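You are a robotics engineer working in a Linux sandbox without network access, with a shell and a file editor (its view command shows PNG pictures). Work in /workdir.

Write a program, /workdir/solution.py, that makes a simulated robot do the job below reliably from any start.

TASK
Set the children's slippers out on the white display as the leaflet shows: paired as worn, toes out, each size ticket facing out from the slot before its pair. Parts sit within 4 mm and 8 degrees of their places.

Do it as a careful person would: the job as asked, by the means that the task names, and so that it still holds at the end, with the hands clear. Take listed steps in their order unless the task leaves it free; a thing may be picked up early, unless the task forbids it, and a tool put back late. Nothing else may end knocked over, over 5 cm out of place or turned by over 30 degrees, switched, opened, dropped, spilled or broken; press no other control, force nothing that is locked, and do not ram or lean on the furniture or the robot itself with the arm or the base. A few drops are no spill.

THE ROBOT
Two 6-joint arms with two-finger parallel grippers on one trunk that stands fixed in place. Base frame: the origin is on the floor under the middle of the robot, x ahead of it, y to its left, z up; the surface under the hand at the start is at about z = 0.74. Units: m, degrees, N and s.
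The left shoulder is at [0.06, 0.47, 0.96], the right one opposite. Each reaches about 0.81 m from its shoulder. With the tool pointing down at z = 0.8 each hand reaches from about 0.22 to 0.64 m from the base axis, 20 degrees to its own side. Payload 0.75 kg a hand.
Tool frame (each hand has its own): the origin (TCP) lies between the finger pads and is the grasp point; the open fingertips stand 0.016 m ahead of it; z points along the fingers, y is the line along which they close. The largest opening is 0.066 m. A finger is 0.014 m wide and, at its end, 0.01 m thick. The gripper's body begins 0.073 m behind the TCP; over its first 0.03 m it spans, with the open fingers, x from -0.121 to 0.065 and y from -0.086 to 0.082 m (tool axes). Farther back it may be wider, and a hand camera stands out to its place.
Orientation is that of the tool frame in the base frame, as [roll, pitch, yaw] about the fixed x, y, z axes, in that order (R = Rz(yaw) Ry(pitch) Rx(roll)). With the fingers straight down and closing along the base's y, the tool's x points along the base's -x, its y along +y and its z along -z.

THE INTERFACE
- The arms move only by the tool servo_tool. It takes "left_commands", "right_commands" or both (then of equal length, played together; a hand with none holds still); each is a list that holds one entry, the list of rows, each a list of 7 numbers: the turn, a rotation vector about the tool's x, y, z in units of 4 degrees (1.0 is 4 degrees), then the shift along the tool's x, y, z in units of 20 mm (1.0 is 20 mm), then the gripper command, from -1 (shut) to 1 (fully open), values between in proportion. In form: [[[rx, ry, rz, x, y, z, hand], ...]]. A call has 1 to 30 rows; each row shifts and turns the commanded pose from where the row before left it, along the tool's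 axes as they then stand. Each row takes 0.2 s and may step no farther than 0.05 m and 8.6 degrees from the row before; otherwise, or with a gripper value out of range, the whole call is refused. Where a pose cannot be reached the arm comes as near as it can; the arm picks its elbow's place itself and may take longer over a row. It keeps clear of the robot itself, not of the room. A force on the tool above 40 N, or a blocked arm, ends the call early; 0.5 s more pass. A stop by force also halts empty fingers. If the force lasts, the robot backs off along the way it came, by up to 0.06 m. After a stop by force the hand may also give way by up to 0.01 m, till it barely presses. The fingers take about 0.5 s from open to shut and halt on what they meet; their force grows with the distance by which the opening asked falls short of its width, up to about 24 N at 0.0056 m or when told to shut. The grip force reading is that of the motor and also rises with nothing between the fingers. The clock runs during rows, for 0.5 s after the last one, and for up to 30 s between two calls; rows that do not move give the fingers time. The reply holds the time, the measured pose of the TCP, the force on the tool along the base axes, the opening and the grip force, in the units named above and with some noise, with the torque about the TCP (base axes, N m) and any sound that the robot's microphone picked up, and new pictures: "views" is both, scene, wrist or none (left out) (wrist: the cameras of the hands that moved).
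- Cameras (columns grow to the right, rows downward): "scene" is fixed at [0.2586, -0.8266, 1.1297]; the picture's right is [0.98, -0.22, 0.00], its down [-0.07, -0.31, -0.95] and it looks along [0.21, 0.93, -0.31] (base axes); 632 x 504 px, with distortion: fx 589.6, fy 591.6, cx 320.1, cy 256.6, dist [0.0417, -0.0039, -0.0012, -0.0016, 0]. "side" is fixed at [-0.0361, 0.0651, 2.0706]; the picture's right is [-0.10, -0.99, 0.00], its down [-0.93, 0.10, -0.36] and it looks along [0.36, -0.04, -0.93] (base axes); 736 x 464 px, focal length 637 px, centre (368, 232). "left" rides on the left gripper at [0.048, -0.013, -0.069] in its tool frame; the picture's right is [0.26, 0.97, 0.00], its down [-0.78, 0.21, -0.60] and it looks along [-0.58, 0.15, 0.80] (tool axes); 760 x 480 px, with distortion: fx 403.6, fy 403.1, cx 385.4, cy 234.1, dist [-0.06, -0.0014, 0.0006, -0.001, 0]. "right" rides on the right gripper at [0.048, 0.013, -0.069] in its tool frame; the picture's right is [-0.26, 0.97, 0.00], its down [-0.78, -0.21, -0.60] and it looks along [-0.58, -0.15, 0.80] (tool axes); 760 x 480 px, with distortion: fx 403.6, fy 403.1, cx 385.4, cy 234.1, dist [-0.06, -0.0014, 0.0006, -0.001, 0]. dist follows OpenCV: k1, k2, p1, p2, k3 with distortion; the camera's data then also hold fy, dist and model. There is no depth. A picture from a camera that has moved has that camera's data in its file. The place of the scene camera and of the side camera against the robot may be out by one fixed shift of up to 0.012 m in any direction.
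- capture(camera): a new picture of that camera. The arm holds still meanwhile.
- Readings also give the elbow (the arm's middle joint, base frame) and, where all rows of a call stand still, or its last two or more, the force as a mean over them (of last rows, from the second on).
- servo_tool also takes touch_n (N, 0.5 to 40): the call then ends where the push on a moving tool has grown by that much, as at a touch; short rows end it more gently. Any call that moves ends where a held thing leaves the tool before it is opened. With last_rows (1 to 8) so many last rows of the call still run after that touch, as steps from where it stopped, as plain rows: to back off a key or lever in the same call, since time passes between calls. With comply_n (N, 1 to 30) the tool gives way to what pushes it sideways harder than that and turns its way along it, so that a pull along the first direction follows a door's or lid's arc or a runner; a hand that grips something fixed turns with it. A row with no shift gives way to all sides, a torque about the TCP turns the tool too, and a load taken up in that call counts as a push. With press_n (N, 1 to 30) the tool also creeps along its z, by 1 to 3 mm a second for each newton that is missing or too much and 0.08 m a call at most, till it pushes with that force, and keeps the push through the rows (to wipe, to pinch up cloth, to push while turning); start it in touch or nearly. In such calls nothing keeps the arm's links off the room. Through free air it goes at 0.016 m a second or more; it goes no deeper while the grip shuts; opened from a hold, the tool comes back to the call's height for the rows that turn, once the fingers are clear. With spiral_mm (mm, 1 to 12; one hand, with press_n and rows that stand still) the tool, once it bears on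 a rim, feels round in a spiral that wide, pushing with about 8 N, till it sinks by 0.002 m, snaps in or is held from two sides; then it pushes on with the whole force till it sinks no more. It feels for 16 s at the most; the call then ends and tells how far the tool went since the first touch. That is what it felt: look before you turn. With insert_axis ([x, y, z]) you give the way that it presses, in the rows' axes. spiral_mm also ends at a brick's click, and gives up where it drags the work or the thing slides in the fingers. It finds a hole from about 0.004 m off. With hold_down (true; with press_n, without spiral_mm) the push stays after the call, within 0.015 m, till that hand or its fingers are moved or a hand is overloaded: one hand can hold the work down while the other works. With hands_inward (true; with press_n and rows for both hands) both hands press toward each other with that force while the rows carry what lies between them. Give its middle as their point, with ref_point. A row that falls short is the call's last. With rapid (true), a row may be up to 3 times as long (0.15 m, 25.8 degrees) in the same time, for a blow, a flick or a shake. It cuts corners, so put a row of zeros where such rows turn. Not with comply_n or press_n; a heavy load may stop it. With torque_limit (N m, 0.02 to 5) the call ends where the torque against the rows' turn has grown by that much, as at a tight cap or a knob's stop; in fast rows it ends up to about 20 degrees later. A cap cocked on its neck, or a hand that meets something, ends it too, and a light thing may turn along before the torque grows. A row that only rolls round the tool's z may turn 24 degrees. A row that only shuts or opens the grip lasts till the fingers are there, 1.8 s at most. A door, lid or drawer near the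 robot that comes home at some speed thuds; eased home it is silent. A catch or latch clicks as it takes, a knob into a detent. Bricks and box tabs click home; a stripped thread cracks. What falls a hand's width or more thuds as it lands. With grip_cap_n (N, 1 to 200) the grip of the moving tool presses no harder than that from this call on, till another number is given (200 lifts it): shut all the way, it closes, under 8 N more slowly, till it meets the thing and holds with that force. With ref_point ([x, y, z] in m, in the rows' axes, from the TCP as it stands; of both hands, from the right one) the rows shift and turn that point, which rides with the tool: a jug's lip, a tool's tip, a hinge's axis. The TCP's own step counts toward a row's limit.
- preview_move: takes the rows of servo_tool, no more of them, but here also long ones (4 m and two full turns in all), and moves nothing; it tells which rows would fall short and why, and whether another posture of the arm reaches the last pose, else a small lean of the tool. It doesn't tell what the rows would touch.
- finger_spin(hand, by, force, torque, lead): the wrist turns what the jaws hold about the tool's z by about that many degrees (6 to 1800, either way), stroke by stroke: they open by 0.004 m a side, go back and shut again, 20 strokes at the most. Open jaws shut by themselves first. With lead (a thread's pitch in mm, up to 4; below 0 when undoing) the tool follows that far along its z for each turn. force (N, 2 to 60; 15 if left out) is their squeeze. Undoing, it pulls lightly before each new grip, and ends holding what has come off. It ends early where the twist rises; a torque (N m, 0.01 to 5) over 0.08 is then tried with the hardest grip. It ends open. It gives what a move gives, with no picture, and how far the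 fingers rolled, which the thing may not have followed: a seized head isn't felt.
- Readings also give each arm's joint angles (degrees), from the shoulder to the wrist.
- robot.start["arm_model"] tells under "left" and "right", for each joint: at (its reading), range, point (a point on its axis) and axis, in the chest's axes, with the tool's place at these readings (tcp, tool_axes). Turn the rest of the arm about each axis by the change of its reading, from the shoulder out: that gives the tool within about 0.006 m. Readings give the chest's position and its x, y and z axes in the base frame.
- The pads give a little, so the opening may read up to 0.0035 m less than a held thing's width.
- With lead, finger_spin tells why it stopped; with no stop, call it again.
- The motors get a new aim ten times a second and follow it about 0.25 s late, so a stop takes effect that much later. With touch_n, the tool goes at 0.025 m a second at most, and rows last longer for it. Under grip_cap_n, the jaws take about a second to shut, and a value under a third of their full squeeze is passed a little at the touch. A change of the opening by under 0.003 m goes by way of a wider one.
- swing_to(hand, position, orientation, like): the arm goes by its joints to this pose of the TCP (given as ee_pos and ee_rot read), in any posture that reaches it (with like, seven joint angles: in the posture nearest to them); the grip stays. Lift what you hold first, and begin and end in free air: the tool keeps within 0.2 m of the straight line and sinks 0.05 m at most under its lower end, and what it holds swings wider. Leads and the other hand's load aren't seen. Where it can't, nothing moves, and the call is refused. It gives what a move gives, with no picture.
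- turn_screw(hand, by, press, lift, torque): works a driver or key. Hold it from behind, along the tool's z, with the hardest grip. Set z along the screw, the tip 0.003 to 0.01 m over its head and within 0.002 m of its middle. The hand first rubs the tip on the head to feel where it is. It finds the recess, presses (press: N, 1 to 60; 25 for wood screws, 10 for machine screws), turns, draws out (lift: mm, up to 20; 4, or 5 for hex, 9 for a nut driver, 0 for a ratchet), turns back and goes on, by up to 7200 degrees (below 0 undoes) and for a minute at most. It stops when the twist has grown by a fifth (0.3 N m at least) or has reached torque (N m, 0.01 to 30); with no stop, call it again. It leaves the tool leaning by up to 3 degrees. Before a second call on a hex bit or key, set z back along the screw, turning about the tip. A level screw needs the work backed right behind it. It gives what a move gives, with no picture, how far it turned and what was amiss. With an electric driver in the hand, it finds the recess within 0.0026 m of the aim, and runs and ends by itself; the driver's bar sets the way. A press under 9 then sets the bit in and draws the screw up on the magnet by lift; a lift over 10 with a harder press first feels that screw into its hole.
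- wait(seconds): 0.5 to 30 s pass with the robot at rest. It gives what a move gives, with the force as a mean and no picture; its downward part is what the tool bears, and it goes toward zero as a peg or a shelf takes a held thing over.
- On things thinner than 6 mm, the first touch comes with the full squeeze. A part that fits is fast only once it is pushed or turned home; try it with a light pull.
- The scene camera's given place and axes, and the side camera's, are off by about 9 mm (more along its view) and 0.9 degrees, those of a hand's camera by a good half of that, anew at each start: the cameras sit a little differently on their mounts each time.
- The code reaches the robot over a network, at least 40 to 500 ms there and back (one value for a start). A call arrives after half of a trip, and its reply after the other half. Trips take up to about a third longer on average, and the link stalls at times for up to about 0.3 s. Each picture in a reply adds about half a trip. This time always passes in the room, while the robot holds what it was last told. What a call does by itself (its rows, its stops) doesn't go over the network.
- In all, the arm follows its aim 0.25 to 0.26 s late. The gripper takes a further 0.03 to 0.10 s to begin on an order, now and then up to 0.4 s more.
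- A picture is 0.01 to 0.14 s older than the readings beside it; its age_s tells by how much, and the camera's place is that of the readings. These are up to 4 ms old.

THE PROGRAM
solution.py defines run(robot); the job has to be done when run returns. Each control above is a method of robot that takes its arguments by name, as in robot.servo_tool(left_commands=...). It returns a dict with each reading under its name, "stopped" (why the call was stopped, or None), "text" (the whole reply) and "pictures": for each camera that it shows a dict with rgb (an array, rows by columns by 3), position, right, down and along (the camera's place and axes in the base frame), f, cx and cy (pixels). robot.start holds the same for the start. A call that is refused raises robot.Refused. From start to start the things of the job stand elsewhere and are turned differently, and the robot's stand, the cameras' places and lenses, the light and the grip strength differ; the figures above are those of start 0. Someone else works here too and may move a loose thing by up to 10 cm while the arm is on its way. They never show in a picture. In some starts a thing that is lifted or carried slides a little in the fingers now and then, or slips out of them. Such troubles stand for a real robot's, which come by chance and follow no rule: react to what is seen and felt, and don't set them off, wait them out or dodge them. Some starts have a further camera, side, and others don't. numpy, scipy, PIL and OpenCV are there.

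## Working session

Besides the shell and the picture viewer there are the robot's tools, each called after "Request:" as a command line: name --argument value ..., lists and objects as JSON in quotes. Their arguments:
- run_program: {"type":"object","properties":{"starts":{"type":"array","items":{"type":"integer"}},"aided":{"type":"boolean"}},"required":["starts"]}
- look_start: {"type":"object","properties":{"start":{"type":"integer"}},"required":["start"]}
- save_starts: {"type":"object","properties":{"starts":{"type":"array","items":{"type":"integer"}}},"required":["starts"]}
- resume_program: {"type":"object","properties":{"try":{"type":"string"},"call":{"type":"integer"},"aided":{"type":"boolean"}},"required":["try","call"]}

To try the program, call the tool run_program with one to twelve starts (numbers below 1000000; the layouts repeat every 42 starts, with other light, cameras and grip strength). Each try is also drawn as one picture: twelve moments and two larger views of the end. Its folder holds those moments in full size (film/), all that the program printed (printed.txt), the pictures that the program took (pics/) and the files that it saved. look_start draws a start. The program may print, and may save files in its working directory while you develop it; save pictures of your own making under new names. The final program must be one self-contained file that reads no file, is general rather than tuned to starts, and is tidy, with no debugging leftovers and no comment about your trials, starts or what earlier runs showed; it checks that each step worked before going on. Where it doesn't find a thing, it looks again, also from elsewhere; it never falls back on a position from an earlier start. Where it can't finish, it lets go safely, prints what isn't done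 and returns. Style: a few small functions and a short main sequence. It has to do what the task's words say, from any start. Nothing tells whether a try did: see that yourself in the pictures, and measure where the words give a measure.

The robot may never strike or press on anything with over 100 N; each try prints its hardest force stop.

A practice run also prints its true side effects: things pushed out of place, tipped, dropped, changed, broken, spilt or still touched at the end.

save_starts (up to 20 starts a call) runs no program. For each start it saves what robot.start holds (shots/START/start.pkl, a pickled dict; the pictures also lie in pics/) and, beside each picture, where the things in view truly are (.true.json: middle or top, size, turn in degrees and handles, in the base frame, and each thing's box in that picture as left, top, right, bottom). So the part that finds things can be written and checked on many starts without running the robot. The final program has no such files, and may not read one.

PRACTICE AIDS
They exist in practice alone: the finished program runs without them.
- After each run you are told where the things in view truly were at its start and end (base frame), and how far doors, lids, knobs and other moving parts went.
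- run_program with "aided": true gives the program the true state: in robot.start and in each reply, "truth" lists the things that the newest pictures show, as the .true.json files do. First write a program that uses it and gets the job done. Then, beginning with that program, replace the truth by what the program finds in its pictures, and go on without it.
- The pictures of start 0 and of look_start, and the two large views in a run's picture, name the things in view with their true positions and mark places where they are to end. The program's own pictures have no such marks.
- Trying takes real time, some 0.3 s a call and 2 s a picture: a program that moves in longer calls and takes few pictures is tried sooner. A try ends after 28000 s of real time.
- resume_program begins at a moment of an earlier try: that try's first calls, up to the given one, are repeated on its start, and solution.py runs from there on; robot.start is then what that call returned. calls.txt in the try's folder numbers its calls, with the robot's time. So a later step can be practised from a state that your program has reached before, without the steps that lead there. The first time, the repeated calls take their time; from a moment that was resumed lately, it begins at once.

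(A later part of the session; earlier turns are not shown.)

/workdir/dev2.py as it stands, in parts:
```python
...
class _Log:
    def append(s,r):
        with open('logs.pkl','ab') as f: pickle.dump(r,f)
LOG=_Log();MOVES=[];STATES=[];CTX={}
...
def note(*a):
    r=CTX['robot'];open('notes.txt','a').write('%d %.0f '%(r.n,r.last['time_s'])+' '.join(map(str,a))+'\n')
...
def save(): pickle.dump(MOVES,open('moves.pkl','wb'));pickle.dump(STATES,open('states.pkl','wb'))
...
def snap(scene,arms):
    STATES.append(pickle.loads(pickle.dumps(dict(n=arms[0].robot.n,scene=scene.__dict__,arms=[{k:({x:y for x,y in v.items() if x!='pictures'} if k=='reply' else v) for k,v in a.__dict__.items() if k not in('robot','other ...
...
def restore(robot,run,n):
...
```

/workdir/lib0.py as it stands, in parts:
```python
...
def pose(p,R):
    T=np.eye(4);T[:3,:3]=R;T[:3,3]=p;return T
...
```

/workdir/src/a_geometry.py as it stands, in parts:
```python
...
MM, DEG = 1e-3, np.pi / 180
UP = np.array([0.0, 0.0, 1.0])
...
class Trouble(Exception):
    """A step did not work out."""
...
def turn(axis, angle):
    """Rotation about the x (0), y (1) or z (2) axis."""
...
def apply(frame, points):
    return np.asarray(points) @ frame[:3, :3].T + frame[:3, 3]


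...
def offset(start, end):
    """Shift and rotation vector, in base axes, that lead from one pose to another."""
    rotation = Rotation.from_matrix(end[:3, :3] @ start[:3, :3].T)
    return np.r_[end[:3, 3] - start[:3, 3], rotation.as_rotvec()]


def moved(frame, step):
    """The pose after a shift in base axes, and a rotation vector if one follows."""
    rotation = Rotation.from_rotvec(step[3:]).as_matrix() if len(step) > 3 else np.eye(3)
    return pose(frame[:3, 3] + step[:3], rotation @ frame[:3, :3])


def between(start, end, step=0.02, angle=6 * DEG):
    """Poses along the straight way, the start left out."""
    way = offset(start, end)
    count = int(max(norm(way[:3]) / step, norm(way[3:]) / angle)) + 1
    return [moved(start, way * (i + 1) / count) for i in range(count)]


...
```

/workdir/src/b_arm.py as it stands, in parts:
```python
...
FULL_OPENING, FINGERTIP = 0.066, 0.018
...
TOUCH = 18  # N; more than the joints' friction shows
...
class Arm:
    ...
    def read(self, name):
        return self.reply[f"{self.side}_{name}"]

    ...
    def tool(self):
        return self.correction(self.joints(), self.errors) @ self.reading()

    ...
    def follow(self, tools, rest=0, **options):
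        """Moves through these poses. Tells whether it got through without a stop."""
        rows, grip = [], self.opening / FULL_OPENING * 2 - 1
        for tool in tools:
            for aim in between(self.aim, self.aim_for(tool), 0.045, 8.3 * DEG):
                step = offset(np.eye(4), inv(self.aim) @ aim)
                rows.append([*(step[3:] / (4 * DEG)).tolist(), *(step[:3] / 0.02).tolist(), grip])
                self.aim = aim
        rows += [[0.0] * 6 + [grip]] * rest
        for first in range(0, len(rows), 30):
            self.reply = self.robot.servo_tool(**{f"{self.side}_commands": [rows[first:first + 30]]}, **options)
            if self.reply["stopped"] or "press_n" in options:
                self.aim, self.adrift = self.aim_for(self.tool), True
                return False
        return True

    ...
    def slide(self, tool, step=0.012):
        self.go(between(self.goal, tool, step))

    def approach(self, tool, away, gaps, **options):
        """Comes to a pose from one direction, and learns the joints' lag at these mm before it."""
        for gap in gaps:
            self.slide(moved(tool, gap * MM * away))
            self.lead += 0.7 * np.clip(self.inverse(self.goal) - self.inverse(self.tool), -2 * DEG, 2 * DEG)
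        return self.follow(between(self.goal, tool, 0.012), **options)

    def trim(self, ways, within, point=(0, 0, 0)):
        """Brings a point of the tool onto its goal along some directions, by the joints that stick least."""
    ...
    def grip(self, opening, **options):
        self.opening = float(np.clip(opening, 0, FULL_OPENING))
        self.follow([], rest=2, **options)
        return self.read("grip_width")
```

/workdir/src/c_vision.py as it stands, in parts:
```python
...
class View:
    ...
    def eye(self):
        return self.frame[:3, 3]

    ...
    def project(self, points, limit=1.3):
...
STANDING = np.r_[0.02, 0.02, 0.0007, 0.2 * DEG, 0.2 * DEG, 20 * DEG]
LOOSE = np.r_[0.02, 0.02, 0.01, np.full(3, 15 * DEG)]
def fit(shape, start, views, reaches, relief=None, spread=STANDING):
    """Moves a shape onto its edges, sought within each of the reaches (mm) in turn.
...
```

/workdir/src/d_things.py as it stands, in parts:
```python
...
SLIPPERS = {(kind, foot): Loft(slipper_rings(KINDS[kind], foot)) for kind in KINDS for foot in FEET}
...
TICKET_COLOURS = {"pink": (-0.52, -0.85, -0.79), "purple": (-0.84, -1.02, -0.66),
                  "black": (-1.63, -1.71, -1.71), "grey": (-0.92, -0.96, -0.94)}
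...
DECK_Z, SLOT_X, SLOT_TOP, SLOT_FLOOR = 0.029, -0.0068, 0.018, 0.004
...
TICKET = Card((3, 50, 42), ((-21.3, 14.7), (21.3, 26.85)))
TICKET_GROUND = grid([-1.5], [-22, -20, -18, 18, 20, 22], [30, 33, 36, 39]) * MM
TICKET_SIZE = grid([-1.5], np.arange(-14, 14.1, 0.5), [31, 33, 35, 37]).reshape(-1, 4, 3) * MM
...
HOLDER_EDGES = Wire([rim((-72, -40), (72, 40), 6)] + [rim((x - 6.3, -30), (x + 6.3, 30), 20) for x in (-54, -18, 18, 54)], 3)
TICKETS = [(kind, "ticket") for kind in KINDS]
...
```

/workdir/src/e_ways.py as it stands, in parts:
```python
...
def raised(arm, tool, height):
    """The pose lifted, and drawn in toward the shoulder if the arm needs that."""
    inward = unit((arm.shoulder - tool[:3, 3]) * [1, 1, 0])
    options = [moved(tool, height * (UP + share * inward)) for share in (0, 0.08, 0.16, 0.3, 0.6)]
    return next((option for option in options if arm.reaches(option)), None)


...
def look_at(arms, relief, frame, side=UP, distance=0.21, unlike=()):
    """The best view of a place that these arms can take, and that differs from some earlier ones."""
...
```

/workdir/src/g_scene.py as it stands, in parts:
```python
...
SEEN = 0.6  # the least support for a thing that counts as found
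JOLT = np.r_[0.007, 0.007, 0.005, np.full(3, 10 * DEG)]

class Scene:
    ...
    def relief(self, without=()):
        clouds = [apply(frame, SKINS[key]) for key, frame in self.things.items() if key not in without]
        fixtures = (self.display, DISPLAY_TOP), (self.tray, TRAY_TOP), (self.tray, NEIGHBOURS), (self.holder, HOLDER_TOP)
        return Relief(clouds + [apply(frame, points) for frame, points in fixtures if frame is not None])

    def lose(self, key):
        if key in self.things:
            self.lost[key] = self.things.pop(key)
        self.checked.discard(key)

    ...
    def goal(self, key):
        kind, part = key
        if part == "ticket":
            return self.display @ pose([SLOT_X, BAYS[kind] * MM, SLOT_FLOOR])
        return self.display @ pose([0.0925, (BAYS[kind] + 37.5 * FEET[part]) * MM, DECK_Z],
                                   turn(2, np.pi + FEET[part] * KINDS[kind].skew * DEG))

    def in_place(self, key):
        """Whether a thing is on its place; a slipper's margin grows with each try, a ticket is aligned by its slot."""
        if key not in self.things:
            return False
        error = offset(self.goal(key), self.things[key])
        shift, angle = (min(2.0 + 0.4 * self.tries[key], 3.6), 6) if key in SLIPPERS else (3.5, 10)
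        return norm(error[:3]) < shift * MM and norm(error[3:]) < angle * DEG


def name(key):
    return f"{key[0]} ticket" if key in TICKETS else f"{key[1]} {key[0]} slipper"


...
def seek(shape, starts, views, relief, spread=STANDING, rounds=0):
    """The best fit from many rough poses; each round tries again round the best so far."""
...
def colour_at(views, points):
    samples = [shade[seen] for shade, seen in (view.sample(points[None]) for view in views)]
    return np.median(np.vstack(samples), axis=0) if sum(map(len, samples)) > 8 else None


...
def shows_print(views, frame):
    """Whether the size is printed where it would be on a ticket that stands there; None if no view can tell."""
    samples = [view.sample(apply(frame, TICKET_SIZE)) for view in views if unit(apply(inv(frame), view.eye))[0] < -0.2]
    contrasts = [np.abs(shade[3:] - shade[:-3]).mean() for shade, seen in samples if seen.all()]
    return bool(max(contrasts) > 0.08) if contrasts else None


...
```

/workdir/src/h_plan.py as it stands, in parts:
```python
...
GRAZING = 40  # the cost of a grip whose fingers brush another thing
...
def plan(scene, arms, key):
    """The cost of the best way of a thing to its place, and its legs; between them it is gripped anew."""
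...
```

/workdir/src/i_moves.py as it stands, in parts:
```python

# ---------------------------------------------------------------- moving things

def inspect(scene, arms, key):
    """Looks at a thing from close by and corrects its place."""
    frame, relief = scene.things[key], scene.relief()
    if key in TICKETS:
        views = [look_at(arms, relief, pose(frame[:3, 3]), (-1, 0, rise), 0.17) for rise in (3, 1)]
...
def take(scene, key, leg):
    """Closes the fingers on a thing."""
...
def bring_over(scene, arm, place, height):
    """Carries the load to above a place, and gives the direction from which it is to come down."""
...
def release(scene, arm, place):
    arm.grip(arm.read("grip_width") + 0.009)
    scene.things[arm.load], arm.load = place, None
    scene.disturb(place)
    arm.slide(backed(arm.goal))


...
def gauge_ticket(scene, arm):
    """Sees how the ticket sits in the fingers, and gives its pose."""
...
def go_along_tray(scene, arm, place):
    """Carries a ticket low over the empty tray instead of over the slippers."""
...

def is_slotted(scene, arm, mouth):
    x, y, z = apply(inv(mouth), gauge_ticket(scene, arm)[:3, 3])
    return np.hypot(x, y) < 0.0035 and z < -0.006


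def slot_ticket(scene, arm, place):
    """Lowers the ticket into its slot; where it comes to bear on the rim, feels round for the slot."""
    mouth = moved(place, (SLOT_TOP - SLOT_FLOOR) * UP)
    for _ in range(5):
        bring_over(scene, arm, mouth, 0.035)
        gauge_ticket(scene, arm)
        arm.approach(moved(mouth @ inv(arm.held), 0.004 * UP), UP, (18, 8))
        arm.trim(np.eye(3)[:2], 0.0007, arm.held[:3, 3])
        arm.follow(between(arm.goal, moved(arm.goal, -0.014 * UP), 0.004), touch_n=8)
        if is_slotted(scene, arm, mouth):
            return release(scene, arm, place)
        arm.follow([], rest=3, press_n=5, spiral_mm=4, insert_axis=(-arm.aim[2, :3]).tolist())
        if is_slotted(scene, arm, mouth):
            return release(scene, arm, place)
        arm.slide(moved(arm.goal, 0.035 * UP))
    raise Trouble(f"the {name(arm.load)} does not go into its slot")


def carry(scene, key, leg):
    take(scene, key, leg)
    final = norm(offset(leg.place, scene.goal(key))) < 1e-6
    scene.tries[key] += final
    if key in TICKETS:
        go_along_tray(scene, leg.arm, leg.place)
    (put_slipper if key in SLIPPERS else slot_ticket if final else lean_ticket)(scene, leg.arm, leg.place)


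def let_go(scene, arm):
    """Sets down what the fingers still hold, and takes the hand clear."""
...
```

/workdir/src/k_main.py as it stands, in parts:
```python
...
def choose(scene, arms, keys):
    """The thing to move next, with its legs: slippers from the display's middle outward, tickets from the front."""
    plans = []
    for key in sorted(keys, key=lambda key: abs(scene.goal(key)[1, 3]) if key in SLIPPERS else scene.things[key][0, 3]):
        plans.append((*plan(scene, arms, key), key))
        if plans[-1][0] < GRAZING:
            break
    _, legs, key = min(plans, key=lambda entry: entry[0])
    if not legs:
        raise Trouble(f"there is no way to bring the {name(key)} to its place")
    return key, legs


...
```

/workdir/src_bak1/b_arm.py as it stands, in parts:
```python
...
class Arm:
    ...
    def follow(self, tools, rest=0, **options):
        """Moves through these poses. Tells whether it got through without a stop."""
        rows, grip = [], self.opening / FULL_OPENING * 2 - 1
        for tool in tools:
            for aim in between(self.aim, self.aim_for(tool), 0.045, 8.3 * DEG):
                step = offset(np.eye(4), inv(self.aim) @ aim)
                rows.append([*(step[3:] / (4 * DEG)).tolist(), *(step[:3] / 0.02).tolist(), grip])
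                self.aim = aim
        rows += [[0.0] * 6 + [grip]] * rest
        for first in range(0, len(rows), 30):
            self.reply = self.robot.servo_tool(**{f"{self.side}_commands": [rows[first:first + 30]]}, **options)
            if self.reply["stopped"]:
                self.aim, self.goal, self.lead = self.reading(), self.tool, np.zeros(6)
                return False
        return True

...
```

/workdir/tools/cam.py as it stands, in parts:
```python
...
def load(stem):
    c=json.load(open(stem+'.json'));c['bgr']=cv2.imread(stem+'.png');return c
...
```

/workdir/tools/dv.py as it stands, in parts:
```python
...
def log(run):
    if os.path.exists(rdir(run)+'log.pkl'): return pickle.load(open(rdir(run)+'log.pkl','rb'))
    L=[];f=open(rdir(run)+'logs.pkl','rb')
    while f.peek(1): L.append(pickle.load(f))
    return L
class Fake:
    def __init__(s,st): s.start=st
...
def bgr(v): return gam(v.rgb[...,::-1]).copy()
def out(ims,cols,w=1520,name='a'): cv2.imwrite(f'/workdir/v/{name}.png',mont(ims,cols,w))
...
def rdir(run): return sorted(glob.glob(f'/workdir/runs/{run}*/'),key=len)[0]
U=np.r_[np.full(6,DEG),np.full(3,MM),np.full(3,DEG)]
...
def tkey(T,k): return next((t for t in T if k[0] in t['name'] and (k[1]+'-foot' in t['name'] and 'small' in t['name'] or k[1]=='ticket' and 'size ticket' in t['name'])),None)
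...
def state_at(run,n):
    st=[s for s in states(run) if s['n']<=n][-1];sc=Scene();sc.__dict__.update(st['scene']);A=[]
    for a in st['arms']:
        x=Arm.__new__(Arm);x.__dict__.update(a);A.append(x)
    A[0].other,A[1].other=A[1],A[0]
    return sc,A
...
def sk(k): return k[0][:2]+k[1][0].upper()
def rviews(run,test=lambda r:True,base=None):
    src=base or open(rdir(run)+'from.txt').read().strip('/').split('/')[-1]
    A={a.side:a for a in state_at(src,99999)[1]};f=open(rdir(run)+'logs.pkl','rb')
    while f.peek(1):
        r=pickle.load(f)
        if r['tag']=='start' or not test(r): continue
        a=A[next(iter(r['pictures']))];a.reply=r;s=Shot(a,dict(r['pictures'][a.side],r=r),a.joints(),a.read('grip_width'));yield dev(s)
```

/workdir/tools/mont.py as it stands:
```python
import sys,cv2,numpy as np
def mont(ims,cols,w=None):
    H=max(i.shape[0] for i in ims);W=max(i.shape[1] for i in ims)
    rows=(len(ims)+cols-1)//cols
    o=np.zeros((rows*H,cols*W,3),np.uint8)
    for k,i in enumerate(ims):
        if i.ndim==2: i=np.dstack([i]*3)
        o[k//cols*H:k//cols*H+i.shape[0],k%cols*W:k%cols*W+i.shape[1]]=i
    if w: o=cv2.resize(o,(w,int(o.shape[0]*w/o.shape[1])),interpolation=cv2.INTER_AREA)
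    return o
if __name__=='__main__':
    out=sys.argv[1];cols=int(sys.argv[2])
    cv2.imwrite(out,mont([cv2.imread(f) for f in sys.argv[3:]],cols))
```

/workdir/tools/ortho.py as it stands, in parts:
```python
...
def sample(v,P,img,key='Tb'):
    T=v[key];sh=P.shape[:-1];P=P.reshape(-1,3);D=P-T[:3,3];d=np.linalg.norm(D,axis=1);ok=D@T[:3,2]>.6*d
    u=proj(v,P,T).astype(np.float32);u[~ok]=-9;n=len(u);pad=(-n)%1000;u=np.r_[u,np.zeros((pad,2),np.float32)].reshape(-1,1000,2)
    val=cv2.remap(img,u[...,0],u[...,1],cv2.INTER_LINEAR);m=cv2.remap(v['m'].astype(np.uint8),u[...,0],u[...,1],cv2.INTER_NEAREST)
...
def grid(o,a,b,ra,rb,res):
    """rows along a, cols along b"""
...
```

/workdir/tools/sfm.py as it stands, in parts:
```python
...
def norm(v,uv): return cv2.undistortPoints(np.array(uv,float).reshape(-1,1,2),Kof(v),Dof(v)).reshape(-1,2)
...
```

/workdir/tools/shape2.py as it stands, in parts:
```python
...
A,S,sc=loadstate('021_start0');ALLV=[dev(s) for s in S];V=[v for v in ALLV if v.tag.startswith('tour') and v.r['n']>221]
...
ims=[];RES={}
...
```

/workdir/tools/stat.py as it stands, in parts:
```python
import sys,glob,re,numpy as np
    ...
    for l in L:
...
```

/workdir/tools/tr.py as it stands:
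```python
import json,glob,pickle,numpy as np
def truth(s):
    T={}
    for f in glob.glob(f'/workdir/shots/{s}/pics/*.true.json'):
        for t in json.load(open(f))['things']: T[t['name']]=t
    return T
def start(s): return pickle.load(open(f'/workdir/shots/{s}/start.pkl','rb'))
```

```bash
cd /workdir && python3 - <<'E'
exec(open('tools/dv.py').read())
for run in ['025_start%d'%s for s in(7,11,27,36,40)]+['024_start0','023_start0']:
    M=pickle.load(open(rdir(run)+'moves.pkl','rb'))
    for i,m in enumerate(M):
        if 'first touch' in m['text'] or 'mean force' in m['text'] and m['t']-M[i-1]['t']>6 and not m['way']:
            w=[l for l in m['text'].splitlines() if 'first touch' in l]
            print(run,m['n'],'dt %.0f'%(m['t']-M[i-1]['t']),(m['stopped'] or '')[:110],w[0][-28:] if w else '')
            for k in M[i:i+3]: print('    ',k['n'],len(k['way']),k['t'],(k['tool'][:3,3]*1e3).round(1),(offset(k['way'][-1],k['tool'])/U[6:]).round(1) if k['way'] else '',k['force'],k['width'])
E
```

```text
025_start7 506 dt 5 stopped in row 3 (right hand): it sank and bears again, or is held from two sides; the commanded pose is now t : [0.0003, -0.0002, -0.0121]
     506 0 1096.0 [ 557.  -110.3  786.4]  [-0.3, -1.0, 2.3] 0.0488
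     508 0 1098.5 [ 556.9 -110.2  786.6]  [-2.7, -0.9, 0.7] 0.058
     509 5 1100.3 [ 556.7 -112.   841.9] [-0.4 -2.5  0.4 -0.1 -0.1 -0.6] [0.9, 0.9, -4.5] 0.058
025_start7 570 dt 20  : [0.0009, -0.0003, -0.0023]
     570 0 1228.2 [554.6 362.6 784.7]  [6.4, 2.9, 5.9] 0.0489
     572 0 1231.7 [554.5 362.4 784.8]  [0.4, 0.3, -0.8] 0.058
     573 5 1233.4 [544.6 351.5 834.9] [-10.  -10.7  -4.8  -0.1   1.   -0.3] [0.8, -0.3, -4.1] 0.058
025_start11 422 dt 7 stopped in row 3 (left hand): it sank and bears again, or is held from two sides; the commanded pose is now th h: [-0.001, 0.0013, -0.0123]
     422 0 792.8 [503.7 154.4 783. ]  [0.7, -1.6, 0.3] 0.0491
     424 0 795.2 [503.  154.1 782.6]  [-0.3, 0.5, 0.9] 0.0581
     425 5 796.8 [504.2 155.1 841.9] [ 0.5  0.6  3.9 -0.4 -0.   0.1] [0.7, -0.4, -5.8] 0.0581
025_start11 565 dt 20  ch: [-0.003, -0.001, -0.001]
     565 0 1057.8 [498.5  -4.6 782.1]  [-1.4, -4.1, 8.8] 0.0489
     567 0 1060.7 [499.4  -4.5 783. ]  [1.9, 2.6, 0.1] 0.0578
     568 5 1062.3 [489.5 -12.4 804.2] [ -9.   -7.6 -32.9  -2.3   2.7  -1.4] [0.2, -0.2, -4.4] 0.0578
025_start27 506 dt 9 stopped in row 3 (right hand): it sank and bears again, or is held from two sides; the commanded pose is now t : [-0.0001, 0.0001, -0.0095]
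     506 0 1272.8 [ 553.8 -161.5  786.6]  [-1.0, -0.4, 1.0] 0.049
     508 0 1276.3 [ 554.6 -164.7  787.1]  [-1.9, -2.5, 3.0] 0.0577
     509 5 1278.5 [ 554.  -163.   845.1] [ 0.1 -1.7  3.5  0.5  0.2 -0.7] [5.3, 3.9, -3.2] 0.058
025_start27 610 dt 21  : [-0.004, -0.0006, -0.0014]
     610 0 1540.5 [542.6  -3.7 788.3]  [11.9, 12.1, 6.3] 0.049
     612 0 1544.0 [529.4  -2.6 774.5]  [-5.2, -7.0, 3.4] 0.0581
     613 5 1546.0 [528.7  -2.8 824. ] [-13.9   0.8 -19.3  -0.8   2.2  -0.6] [4.1, 6.9, -5.5] 0.0581
025_start36 577 dt 20   [-0.0036, -0.0001, -0.0024]
     577 0 1454.8 [549.3 151.1 779.6]  [-4.2, 5.4, 10.4] 0.049
     579 3 1458.1 [543.9 151.7 784.5] [ -5.4   0.6 -30.1  -0.3   2.4   0.3] [2.3, -1.5, -3.3] 0.0494
     580 0 1459.3 [544.2 151.6 784.7]  [2.1, -0.5, 0.6] 0.0494
025_start36 745 dt 8 stopped in row 3 (right hand): it sank and bears again, or is held from two sides; the commanded pose is now t  [-0.0018, -0.0006, -0.0127]
     745 0 1803.0 [ 556.8 -165.7  785.3]  [0.2, 0.3, 2.9] 0.049
     747 0 1805.9 [ 557.  -165.7  785.6]  [1.3, 1.2, 0.4] 0.058
     748 5 1807.7 [ 557.9 -164.2  846. ] [ 1.1  0.7  5.7  0.2 -0.3 -0. ] [-0.4, 0.4, -5.1] 0.058
025_start36 803 dt 20  h: [-0.005, 0.0005, -0.0037]
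     803 0 1978.2 [547.7 309.4 779.9]  [6.0, -1.0, 6.5] 0.0491
     805 3 1980.9 [541.3 309.5 803.9] [ -6.4   0.1 -11.    0.1   1.9  -0.6] [-2.2, 1.7, 1.5] 0.0315
     806 0 1982.1 [541.9 309.1 804.3]  [-2.7, 1.0, 2.5] 0.0001
025_start36 970 dt 20   [-0.0028, -0.0005, -0.0039]
     970 0 2326.7 [549.9  -9.2 783. ]  [14.5, 17.2, 4.4] 0.0494
     972 0 2330.2 [549.8  -9.8 782.7]  [-1.7, -3.3, 0.3] 0.0583
     973 5 2332.0 [541.3 -24.3 803.1] [ -8.7 -13.5 -34.8  -0.8   0.8   0.1] [7.2, 10.0, -5.6] 0.0583
025_start40 567 dt 20  h: [-0.0024, 0.001, -0.0014]
     567 0 1209.5 [512.5 407.1 784.3]  [5.5, -4.3, 4.8] 0.0492
     569 0 1212.3 [511.  411.8 783.4]  [0.8, -4.0, 2.1] 0.0588
     570 5 1214.1 [509.7 420.6 838. ] [-2.8 13.4 -1.3  0.6  1.2  1.1] [-0.6, 0.4, -4.7] 0.0581
024_start0 446 dt 12 stopped in row 3 (right hand): it sank and bears again, or is held from two sides; the commanded pose is now t : [-0.0026, -0.0005, -0.007]
     446 0 948.5 [ 502.7 -157.5  787.9]  [1.5, 2.1, -0.2] 0.0494
     448 0 951.7 [ 502.8 -157.8  788. ]  [0.6, 1.0, 0.7] 0.0582
     449 5 953.5 [ 503.7 -156.5  848.1] [ 1.   0.   5.2  0.2 -0.1 -0.5] [0.8, 0.0, -4.4] 0.0582
023_start0 420 dt 20  : [-0.0019, 0.0011, -0.0008]
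     420 0 885.2 [ 504.8 -157.   787.1]  [-5.1, -6.4, 7.3] 0.0491
     422 4 887.5 [ 498.2 -145.5  825.6] [-6.7 11.5 -1.5  0.6  0.6  1.6] [0.5, 0.8, -4.5] 0.0491
     424 10 891.5 [ 500.6 -154.   832.9] [-0.5  0.6  0.   0.2 -0.  -0.1] [1.1, 0.7, 2.3] 0.0491
023_start0 436 dt 13 stopped in row 3 (right hand): it sank and bears again, or is held from two sides; the commanded pose is now t h: [-0.0014, 0.004, -0.0138]
     436 0 914.6 [ 501.  -155.8  787.1]  [0.2, 0.4, 3.2] 0.0491
     438 4 916.9 [ 503.7 -154.1  833.2] [ 2.7  1.7  6.1  0.4 -0.4  0. ] [1.2, 0.7, -5.0] 0.0491
     440 7 920.2 [ 501.6 -156.4  834.7] [1.1 1.8 0.  0.2 0.2 0.1] [1.5, 1.4, 3.3] 0.0491
023_start0 450 dt 20  h: [0.0019, 0.0012, -0.0019]
     450 0 948.5 [ 508.1 -157.4  785.3]  [-5.5, -1.5, 13.0] 0.0491
     452 4 950.7 [ 507.5 -158.   817. ] [-0.5 -0.6 -8.3  0.1 -0.1 -0.4] [1.0, 2.1, -4.3] 0.0491
     454 8 954.3 [ 504.8 -156.8  833.6] [ 0.9 -0.   0.4  0.2  0.  -0. ] [1.6, 1.2, 2.2] 0.0491
023_start0 461 dt 10 stopped in row 3 (right hand): it sank and bears again, or is held from two sides; the commanded pose is now t  [-0.0056, -0.0001, -0.0181]
     461 0 969.8 [ 492.9 -155.9  782. ]  [2.6, 1.8, -0.8] 0.0491
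     463 4 972.0 [ 494.7 -152.7  828.8] [ 1.8  3.2  6.8  0.4 -0.4  0.5] [0.4, 0.7, -4.9] 0.0491
     465 9 975.9 [ 500.5 -157.2  832.2] [-0.8 -1.6 -0.8  0.1  0.1  0.2] [0.2, 1.0, 1.9] 0.0491
023_start0 476 dt 15 stopped in row 3 (right hand): it sank and bears again, or is held from two sides; the commanded pose is now t h: [0.0044, 0.0016, -0.0141]
     476 0 999.8 [ 502.8 -157.1  785.8]  [0.1, 0.5, 2.7] 0.0491
     478 4 1002.1 [ 503.4 -156.9  835.4] [ 0.6  0.3  9.6  0.6 -0.4 -0.4] [0.4, 0.6, -4.8] 0.0491
     480 9 1005.9 [ 496.4 -157.3  835.3] [ 0.7 -0.6 -0.2  0.1 -0.   0. ] [0.0, 1.3, 2.4] 0.0491
```

```bash
cd /workdir
cat x2.py; grep -n -B2 -m1 "puT" runs/025_start15/notes.txt | cut -c1-100;  grep -n -B2 -m1 "puT" runs/025_start7/notes.txt | cut -c1-100; cat dev0.py | head -60
```

```text
def run(robot):
    spy,scene,arms=restore(robot,CTX.get('base','022'),0)
    try:
        for _ in range(16):
            if not advance(scene,arms,TICKETS): break
    except Trouble as t: print(t)
    except Exception: traceback.print_exc()
    finally: save()
39-403 839   seen grR change [-0.1, 0.3, -0.0, 0.0, 0.0, 0.4] ERR [-0.2, 0.5, 0.0, 0.0, 0.0, -0.0] T
40-409 847   seen grL change [-0.3, 0.9, -0.0, -0.0, 0.0, -0.0] ERR [-0.3, 0.9, -0.0, -0.0, 0.0, -0.
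41:415 860   seen puT change [0.3, -0.3, -0.8, -0.4, -0.3, -0.3]
47-414 895   seen grL change [0.4, -0.2, -0.2, 0.0, -0.0, -0.5] ERR [0.4, -0.2, -0.2, 0.0, -0.0, -0.
48-418 924   seen blL change [0.1, 0.5, 0.1, 0.0, -0.0, -0.5] ERR [-1.7, -1.9, 0.4, -0.0, -0.0, -0.6
49:425 941   seen puT change [-0.2, 0.1, 0.1, -0.1, -0.1, -0.1]


import pickle
T007=np.array([[0.99993,-0.01169,-0.00075,-0.0025],[0.01169,0.99993,0.00158,-0.00347],[0.00073,-0.00159,1.0,-0.00082],[0,0,0,1.]])
ERR0={'left':np.array([0.01487, -0.003853, 0.010037, -0.012189, 0.032954, -0.021887, 0.000945, -0.006448, -0.008965, 0.001261, 0.001534, -0.001455]),'right':np.array([0.016065, 0.009381, -0.010194, -0.014508, -0.002403, 0.042176, 0.00822, -0.002078, 0.002837, 0.001828, -0.000343, 0.004773])}
DISP0=pose([.5082,.079,.7397],T007[:3,:3])
TRAY0=T007@pose([.387,0,.74])
LOG=[];TRUTH={}
class Spy:
    def __init__(s,robot): s.robot=robot;s.start=s.last=robot.start;s.Refused=robot.Refused;s.note(s.start);s.tag=''
    def note(s,r):
        for t in (r.get('truth') or []): TRUTH[t['name']]=t
    def servo_tool(s,**k): s.last=s.robot.servo_tool(**k);return s.last
    def wait(s,**k): s.last=s.robot.wait(**k);return s.last
    def capture(s,**k):
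        r=s.robot.capture(**k);s.note(r);LOG.append(dict(s.last,pictures=r['pictures'],truth=r.get('truth'),tag=s.tag));return r
def fmt(e): return np.round(np.r_[e[:3]*1e3,np.degrees(e[3:])],1).tolist()
def thing(kind,foot): return next(t for n,t in TRUTH.items() if kind in n and foot+'-foot' in n and 'small' in n)
def slip(kind,foot):
    t=thing(kind,foot);return T007@pose([*t['centre'][:2],t['foot_top_z'][0]],turn(2,np.radians(t['yaw']-90)))
def tell(t): return '%s yaw %s tilt %s z %s'%(t['centre'],t['yaw'],t['tilt'],t['foot_top_z'])
SK={(k,f):slipper_rings(KINDS[k],f,90,60).reshape(-1,3) for k in KINDS for f in FEET}
def world(skip=None): return Relief([apply(DISP0,DISPLAY_TOP),apply(TRAY0,TRAY_TOP)]+[apply(slip(*k),SK[k]) for k in SK if k!=skip])
def begin(robot):
    robot=Spy(robot);A={h:Arm(robot,h) for h in SIDES}
    for h,a in A.items(): a.errors=ERR0[h];a.go(a.sweep(a.tool,pose([.3,.52*SIDES[h],1.05],POINTING_DOWN)))
    robot.capture(camera='side');return robot,A
def save(): pickle.dump(LOG,open('log.pkl','wb'))
def holdat(x,z,pitch,lean): return pose([x*MM,0,.018],turn(0,lean*DEG))@pose([0,0,z*MM-.018],turn(2,np.pi)@turn(1,-pitch*DEG)@POINTING_DOWN)
def tk(kind): return TRUTH[kind+' size ticket']
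def ticket(kind):
    t=tk(kind);return T007@pose([*t['centre'][:2],t['centre'][2]],turn(2,np.radians(t['yaw']+90)))@pose([0,0,-.021])
def edgehold(p):
    return pose([0,0,.028],turn(1,-p*DEG)@POINTING_DOWN)@pose([-.005,0,-.016+.002])
```

```bash
cd /workdir && cp -r src src_bak3 && python3 - <<'E'
import re
def sub(f,a,b):
    s=open(f).read();assert s.count(a)==1,(f,a,s.count(a));open(f,'w').write(s.replace(a,b))
s=open('src/i_moves.py').read()
i=s.index('def is_slotted');j=s.index('def carry')
s=s[:i]+'''def slot_ticket(scene, arm, place):
    """Lowers the ticket into its slot; where it comes to bear on the rim, tries again a little aside."""
    mouth = moved(place, (SLOT_TOP - SLOT_FLOOR) * UP)
    bring_over(scene, arm, mouth, 0.035)
    gauge_ticket(scene, arm)
    for x, y in SLOT_SEARCH:
        arm.approach(mouth @ pose(np.array([x, y, 4]) * MM) @ inv(arm.held), UP, (18, 8))
        arm.trim(np.eye(3)[:2], 0.0007, arm.held[:3, 3])
        arm.follow(between(arm.goal, moved(arm.goal, -0.015 * UP), 0.004), touch_n=9)
        foot = apply(inv(mouth), gauge_ticket(scene, arm)[:3, 3])
        if norm(foot[:2]) < 0.0045 and foot[2] < -0.003:
            arm.follow([moved(arm.goal, -(0.012 + foot[2]) * UP)], touch_n=TOUCH)
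            return release(scene, arm, place)
    raise Trouble(f"the {name(arm.load)} does not go into its slot")


'''+s[j:]
s=s.replace('''moving things

def inspect''','''moving things

SLOT_SEARCH = [(-0.6, 0), (-1.2, 0), (0, 0), (-0.6, -1), (-0.6, 1), (-1.8, 0), (0.6, 0)] * 2  # mm off the slot's middle


def inspect''')
s=s.replace('''    arm.grip(arm.read("grip_width") + 0.009)
    scene.things[arm.load]''','''    arm.grip(FULL_OPENING)
    scene.things[arm.load]''')
open('src/i_moves.py','w').write(s)
sub('src/b_arm.py','''if self.reply["stopped"] or "press_n" in options:''','''if self.reply["stopped"]:''')
sub('src/g_scene.py','''        """Whether a thing is on its place; a slipper's margin grows with each try, a ticket is aligned by its slot."""
        if key not in self.things:
            return False
        error = offset(self.goal(key), self.things[key])
        shift, angle = (min(2.0 + 0.4 * self.tries[key], 3.6), 6) if key in SLIPPERS else (3.5, 10)
        return norm(error[:3]) < shift * MM and norm(error[3:]) < angle * DEG
''','''        """Whether a thing is on its place; a slipper's margin grows with each try, a ticket may rock in its slot."""
        if key not in self.things:
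            return False
        error = offset(self.goal(key), self.things[key])
        if key in TICKETS:
            return norm(error[:3]) < 3.5 * MM and bool(np.all(np.abs(error[3:]) < np.array([4, 10, 6]) * DEG))
        return norm(error[:3]) < MARGINS[min(self.tries[key], len(MARGINS) - 1)] and norm(error[3:]) < 5 * DEG
''')
sub('src/g_scene.py','''JOLT = np.r_''','''MARGINS = np.array([2.0, 2.6, 3.0, 3.4]) * MM
JOLT = np.r_''')
sub('src/k_main.py','''    _, legs, key = min(plans, key=lambda entry: entry[0])
    if not legs:
        raise Trouble(f"there is no way to bring the {name(key)} to its place")
    return key, legs''','''    cost, legs, key = min(plans, key=lambda entry: entry[0])
    if not legs:
        raise Trouble(f"there is no way to bring the {name(key)} to its place")
    if cost >= GRAZING and scene.tries[key]:  # a small error is better borne than a neighbour pushed
        scene.tries[key] += len(MARGINS)
    return key, legs''')
sub('dev2.py','''        with open('logs.pkl','ab') as f: pickle.dump(r,f)''','''        s.k=getattr(s,'k',0)+1
        with open('logs_%02d.pkl'%(s.k//25),'ab') as f: pickle.dump(r,f)''')
s=open('tools/dv.py').read()
s=s.replace('''    L=[];f=open(rdir(run)+'logs.pkl','rb')
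    while f.peek(1): L.append(pickle.load(f))
    return L''','''    return list(records(run))
def records(run):
    for n in sorted(glob.glob(rdir(run)+'logs*.pkl')):
        f=open(n,'rb')
        while f.peek(1): yield pickle.load(f)''')
s=s.replace(''';f=open(rdir(run)+'logs.pkl','rb')
    while f.peek(1):
        r=pickle.load(f)
''','''
    for r in records(run):
''')
open('tools/dv.py','w').write(s)
E
cat > x3.py <<'E'


import json
def drop_at(scene,arms,key,mode,h):
    cost,legs=plan(scene,arms,key);inspect(scene,[legs[0].arm],key);cost,legs=plan(scene,arms,key);leg=legs[0];arm=leg.arm
    take(scene,key,leg)
    if mode=='lift':
        arm.slide(raised(arm,arm.goal,h))
    elif mode=='table':
        p=scene.holder[:3,3];bring_over(scene,arm,pose([p[0]+h[0],p[1]+h[1],.74+h[2]],leg.place[:3,:3]),0)
    elif mode=='tray':
        bring_over(scene,arm,pose(apply(scene.tray,h),leg.place[:3,:3]),0)
    elif mode=='disp':
        go_along_tray(scene,arm,scene.goal(('grey','ticket')));bring_over(scene,arm,scene.goal(('grey','ticket'))@pose(h),0)
    last=arm.tool@arm.held;arm.grip(.053);arm.load=None;scene.things[key]=last;scene.lose(key);arm.grip(.066)
    arm.slide(raised(arm,arm.goal,.04));CTX['key']=key;note('dropped',sk(key),mode,h,last[:3,3].round(3));snap(scene,arms)
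    for i,spot in enumerate(last[:3,3]*[1,1,0]+grid((-.04,.04),(-.04,.04),[.76])[[0,2,3,1]]):
        look_at(arms,scene.relief(),pose(spot,turn(2,.8*i)),UP,.28)
def run(robot):
    spy,scene,arms=restore(robot,'025',0)
    try:
        for kind,(mode,h) in zip(('purple','grey','pink','black'),json.load(open('/workdir/drops.json'))):
            try: drop_at(scene,arms,(kind,'ticket'),mode,h)
            except Trouble as t:
                print(t)
                for a in arms: let_go(scene,a)
    except Exception: traceback.print_exc()
    finally: save()
E
echo '[["tray",[0.04,0.05,0.06]],["disp",[0,0,0.05]],["table",[-0.15,0.0,0.07]],["lift",0.06]]' > drops.json; ./mk.sh x3.py; sed -n 405,412p runs/025_start15/calls.txt
```

```text
405 842.9 s servo_tool
406 843.1 s capture
407 845.6 s servo_tool
408 846.7 s servo_tool
409 846.9 s capture
410 851.4 s servo_tool
411 852.5 s servo_tool
412 852.7 s capture
```

Request:
resume_program --try "025_start15" --call 409 --aided true

```text
start 15: the program ran to its end; ended at 1041 s after 111 calls; force stops 0; side effects: none; picture: runs/026_start15/film.png
truly, at the start (base frame, m): small right-foot pink mule middle [0.371, 0.146, 0.765], turned -96.0 degrees; small left-foot pink mule middle [0.368, -0.145, 0.765], turned 95.0 degrees; pink size ticket middle [0.719, -0.424, 0.767], turned -103.0 degrees; small right-foot purple rabbit slipper middle [0.365, -0.338, 0.768], turned 84.0 degrees; small left-foot purple rabbit slipper middle [0.369, -0.047, 0.768], turned -87.0 degrees; purple size ticket middle [0.649, -0.408, 0.767], turned -103.0 degrees; small right-foot black cat slipper middle [0.366, -0.242, 0.769], turned -94.0 degrees; small left-foot black cat slipper middle [0.373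, 0.243, 0.77], turned 93.0 degrees; black size ticket middle [0.754, -0.432, 0.767], turned -103.0 degrees; small right-foot grey bear slipper middle [0.37, 0.05, 0.773], turned 87.0 degrees; small left-foot grey bear slipper middle [0.364, -0.435, 0.773], turned -89.0 degrees; grey size ticket middle [0.684, -0.416, 0.767], turned -103.0 degrees; long carton tray middle [0.368, -0.096, 0.753], turned -91.0 degrees; red-dot baby slipper middle [0.36, 0.375, 0.756], turned -87.0 degrees
truly, at the end (base frame, m): small right-foot pink mule middle [0.606, 0.248, 0.791], turned -97.0 degrees; small left-foot pink mule middle [0.601, 0.176, 0.791], turned -85.0 degrees; pink size ticket middle [0.566, -0.424, 0.741], turned -93.0 degrees; small right-foot purple rabbit slipper middle [0.604, 0.092, 0.794], turned -94.0 degrees; small left-foot purple rabbit slipper middle [0.604, 0.016, 0.794], turned -86.0 degrees; purple size ticket middle [0.432, -0.049, 0.745], turned -91.0 degrees; small right-foot black cat slipper middle [0.606, -0.068, 0.795], turned -93.0 degrees; small left-foot black cat slipper middle [0.605, -0.141, 0.796], turned -86.0 degrees; black size ticket middle [0.743, -0.431, 0.767], turned -103.0 degrees; small right-foot grey bear slipper middle [0.605, -0.225, 0.799], turned -92.0 degrees; small left-foot grey bear slipper middle [0.604, -0.299, 0.799], turned -88.0 degrees; grey size ticket middle [0.506, -0.259, 0.771], turned -90.0 degrees; ticket holder middle [0.691, -0.42, 0.75], turned -103.0 degrees; pink gift box right front ear middle [0.312, 0.533, 0.741], turned to -0.0 degrees (shut 90.0, open 0.0); pink gift box front wall middle [0.311, 0.665, 0.741], turned to 0.0 degrees (shut 90.0, open 0.0); pink gift box right outer wall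 middle [0.403, 0.526, 0.741], turned to 0.0 degrees (shut 90.0, open 0.0)
truly, parts that move: pink gift box right front ear turns from 90 (shut) to 0 (open) degrees: -0 at the start, -0 to -0 on the way, -0 at the end; pink gift box right outer wall turns from 90 (shut) to 0 (open) degrees: 0 at the start, 0 to 0 on the way, 0 at the end; pink gift box front wall turns from 90 (shut) to 0 (open) degrees: 0 at the start, 0 to 0 on the way, 0 at the end; pink gift box right wall top turns from 90 (shut) to 0 (open) degrees: 0 at the start, 0 to 0 on the way, 0 at the end; pink gift box right inner wall turns from 90 (shut) to 0 (open) degrees: 0 at the start, 0 to 0 on the way, 0 at the end; pink gift box right back ear turns from 90 (shut) to 0 (open) degrees: 0 at the start, 0 to 0 on the way, 0 at the end; pink gift box right lid wing turns from 90 (shut) to 0 (open) degrees: 0 at the start, 0 to 0 on the way, 0 at the end
```

```bash
cd /workdir && cat runs/026_start15/notes.txt | cut -c1-140 && cat >> tools/dv.py <<'E'
def crop(v,p,r=90,s=2,im=None):
    u=v.project(np.array([p]))[0];im=bgr(v) if im is None else im
    return cv2.warpAffine(im,np.array([[s,0,s*(r-u[0])],[0,s,s*(r-u[1])]],float),(2*r*s,2*r*s))
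E
python3 - <<'E'
exec(open('tools/dv.py').read())
V=list(rviews('026_start15',lambda r:r['tag']=='drop_at'));ims=[]
for v in V:
    t=tkey(v.r['truth'],v.r['key']);ims.append(crop(v,t['centre']))
    if len(ims)%4==0: print(t)
out(ims,4,1440,'drop1')
E
```

```text
409 843 restored /workdir/runs/025_start15/ 409 gap 0.94
415 855   seen puT change [0.3, -0.1, -0.8, -0.3, -0.3, -0.0]
424 874 dropped puT tray [0.04, 0.05, 0.06] [ 0.411 -0.051  0.798]
442 904   seen grT change [-2.5, 0.0, -0.5, -1.2, -3.3, -0.1]
453 927 dropped grT disp [0, 0, 0.05] [ 0.507 -0.266  0.795]
471 962   seen piT change [-6.1, 0.5, -0.3, -1.0, -4.7, 1.1]
480 978 dropped piT table [-0.15, 0.0, 0.07] [ 0.549 -0.426  0.808]
499 1012   seen blT change [-0.7, 1.1, -0.7, 0.1, -17.0, 4.7]
508 1026 dropped blT lift 0.06 [ 0.753 -0.435  0.806]
{'name': 'purple size ticket', 'centre': [0.432, -0.049, 0.745], 'size': [0.05, 0.003, 0.042], 'yaw': -91.0, 'tilt': 90, 'foot_top_z': [0.744, 0.747]}
{'name': 'grey size ticket', 'centre': [0.506, -0.259, 0.771], 'size': [0.05, 0.003, 0.042], 'yaw': -90.0, 'tilt': 10, 'foot_top_z': [0.746, 0.796]}
{'name': 'pink size ticket', 'centre': [0.566, -0.424, 0.741], 'size': [0.05, 0.003, 0.042], 'yaw': -93.0, 'tilt': 90, 'foot_top_z': [0.74, 0.743]}
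{'name': 'black size ticket', 'centre': [0.743, -0.431, 0.767], 'size': [0.05, 0.003, 0.042], 'yaw': -103.0, 'tilt': 0, 'foot_top_z': [0.746, 0.788]}
```

View /workdir/v/drop1.png

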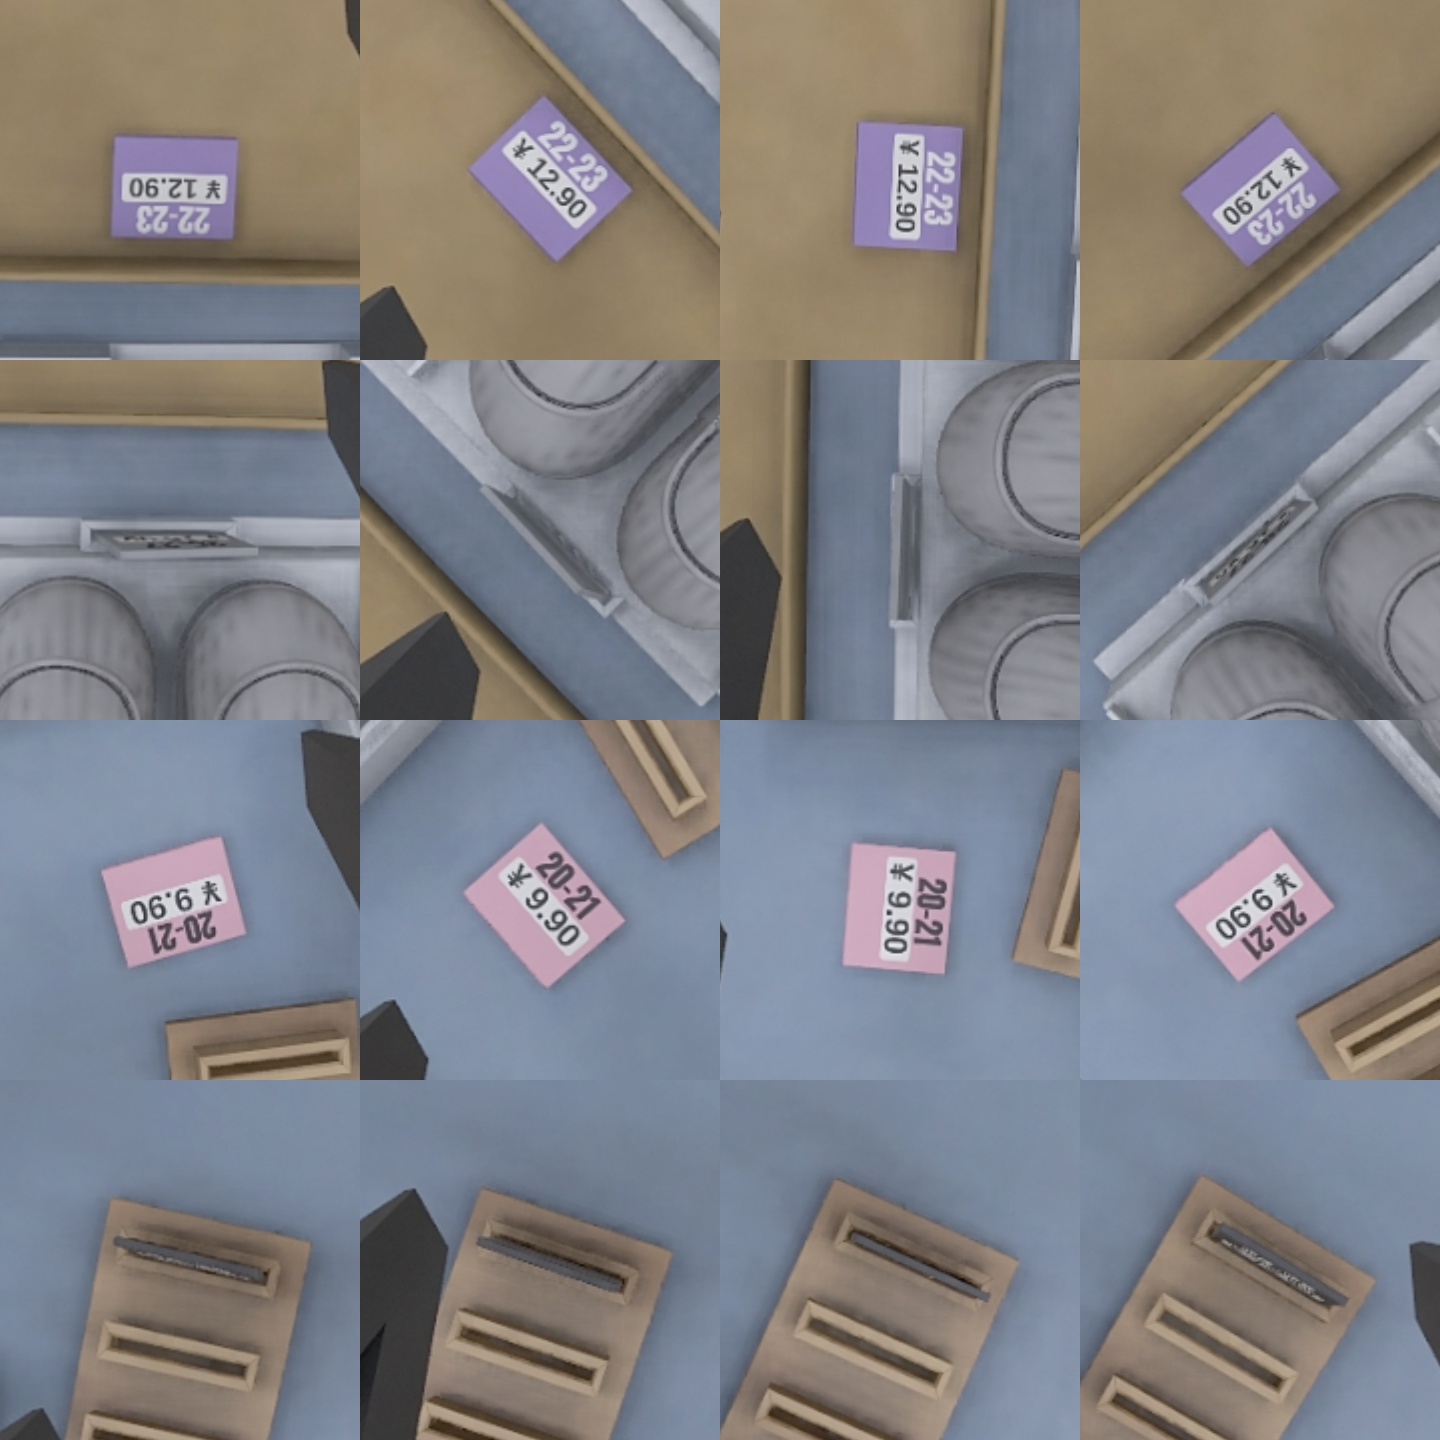

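```bash
cd /workdir && python3 - <<'E'
exec(open('tools/dv.py').read())
V=list(rviews('026_start15',lambda r:r['tag']=='drop_at'));sc,A=state_at('026_start15',9999)
for i in(0,8):
    vs=V[i:i+4];t=tkey(vs[0].r['truth'],vs[0].r['key']);c=np.array(t['centre'])
    f=seek(TICKET,[pose(c+[dx,dy,0],turn(1,np.pi/2))@pose([0,0,-.021]) for dx,dy in grid((-.005,0,.005),(-.005,0,.005))],vs,None,LOOSE,2)
    print(f.support,apply(f.frame,[0,0,.021])*1e3-c*1e3,colour_at(vs,apply(f.frame,TICKET_GROUND)),shows_print(vs,f.frame),'label',colour_at(vs,apply(f.frame,grid([-1.5],range(-19,20,2),[16,25.5])*MM)),'beside',colour_at(vs,apply(f.frame,grid([1.5],[-35,35],range(0,40,4))*MM)))
    for v in vs: print([np.abs(s[3:]-s[:-3]).mean().round(3) for s in (v.sample(apply(f.frame@F,TICKET_SIZE))[0] for F in(np.eye(4),pose([0,0,.042],turn(0,np.pi))))])
print(TICKET_COLOURS)
vs=V[12:];
for st in [sc.holder@pose([x*MM,0,0]) for x in(0,-8,8)]:
    f=fit(HOLDER_EDGES,st,vs,(8,5,3,2),sc.relief(),STANDING);print(f.support,offset(sc.holder,f.frame)/U[6:])
print('holder col',colour_at(vs,apply(f.frame,grid([-36,0,36],range(-30,30,5),[6])*MM)))
I=list(rviews('026_start15',lambda r:r['tag']=='inspect'))
for i in range(0,8,2):
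  for st in [sc.holder@pose([x*MM,0,0]) for x in(0,-8,8)]:
    f=fit(HOLDER_EDGES,st,I[i:i+2],(8,5,3,2),state_at('026_start15',I[i].r['n'])[0].relief(),STANDING);print(i,f.support,offset(sc.holder,f.frame)/U[6:])
E
```

```text
0.9280064985857246 [ 3.13 -2.7   0.26] [-0.44 -0.6  -0.24] True label [ 0.03 -0.01 -0.  ] beside [-0.39 -0.6  -0.95]
[np.float32(0.133), np.float32(0.002)]
[np.float32(0.139), np.float32(0.003)]
[np.float32(0.132), np.float32(0.002)]
[np.float32(0.133), np.float32(0.002)]
0.9191797881223988 [-0.36 -3.03  1.29] [ 0.06 -0.24 -0.15] True label [ 0.02 -0.04 -0.05] beside [-0.56 -0.44 -0.3 ]
[np.float32(0.311), np.float32(0.002)]
[np.float32(0.319), np.float32(0.002)]
[np.float32(0.291), np.float32(0.002)]
[np.float32(0.312), np.float32(0.002)]
{'pink': (-0.52, -0.85, -0.79), 'purple': (-0.84, -1.02, -0.66), 'black': (-1.63, -1.71, -1.71), 'grey': (-0.92, -0.96, -0.94)}
0.5246404267545168 [-0.73 -1.54 -0.03  0.02  0.04  0.05]
0.8471854302812181 [-9.5   0.5  -0.66  0.   -0.03  0.08]
0.47188514945237414 [ 7.37 -3.41 -0.47  0.   -0.01  0.09]
holder col [-1.02 -1.2  -1.36]Traceback (most recent call last):
  File "<stdin>", line 16, in <module>
  File "<string>", line 73, in state_at
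IndexError: list index out of range
```

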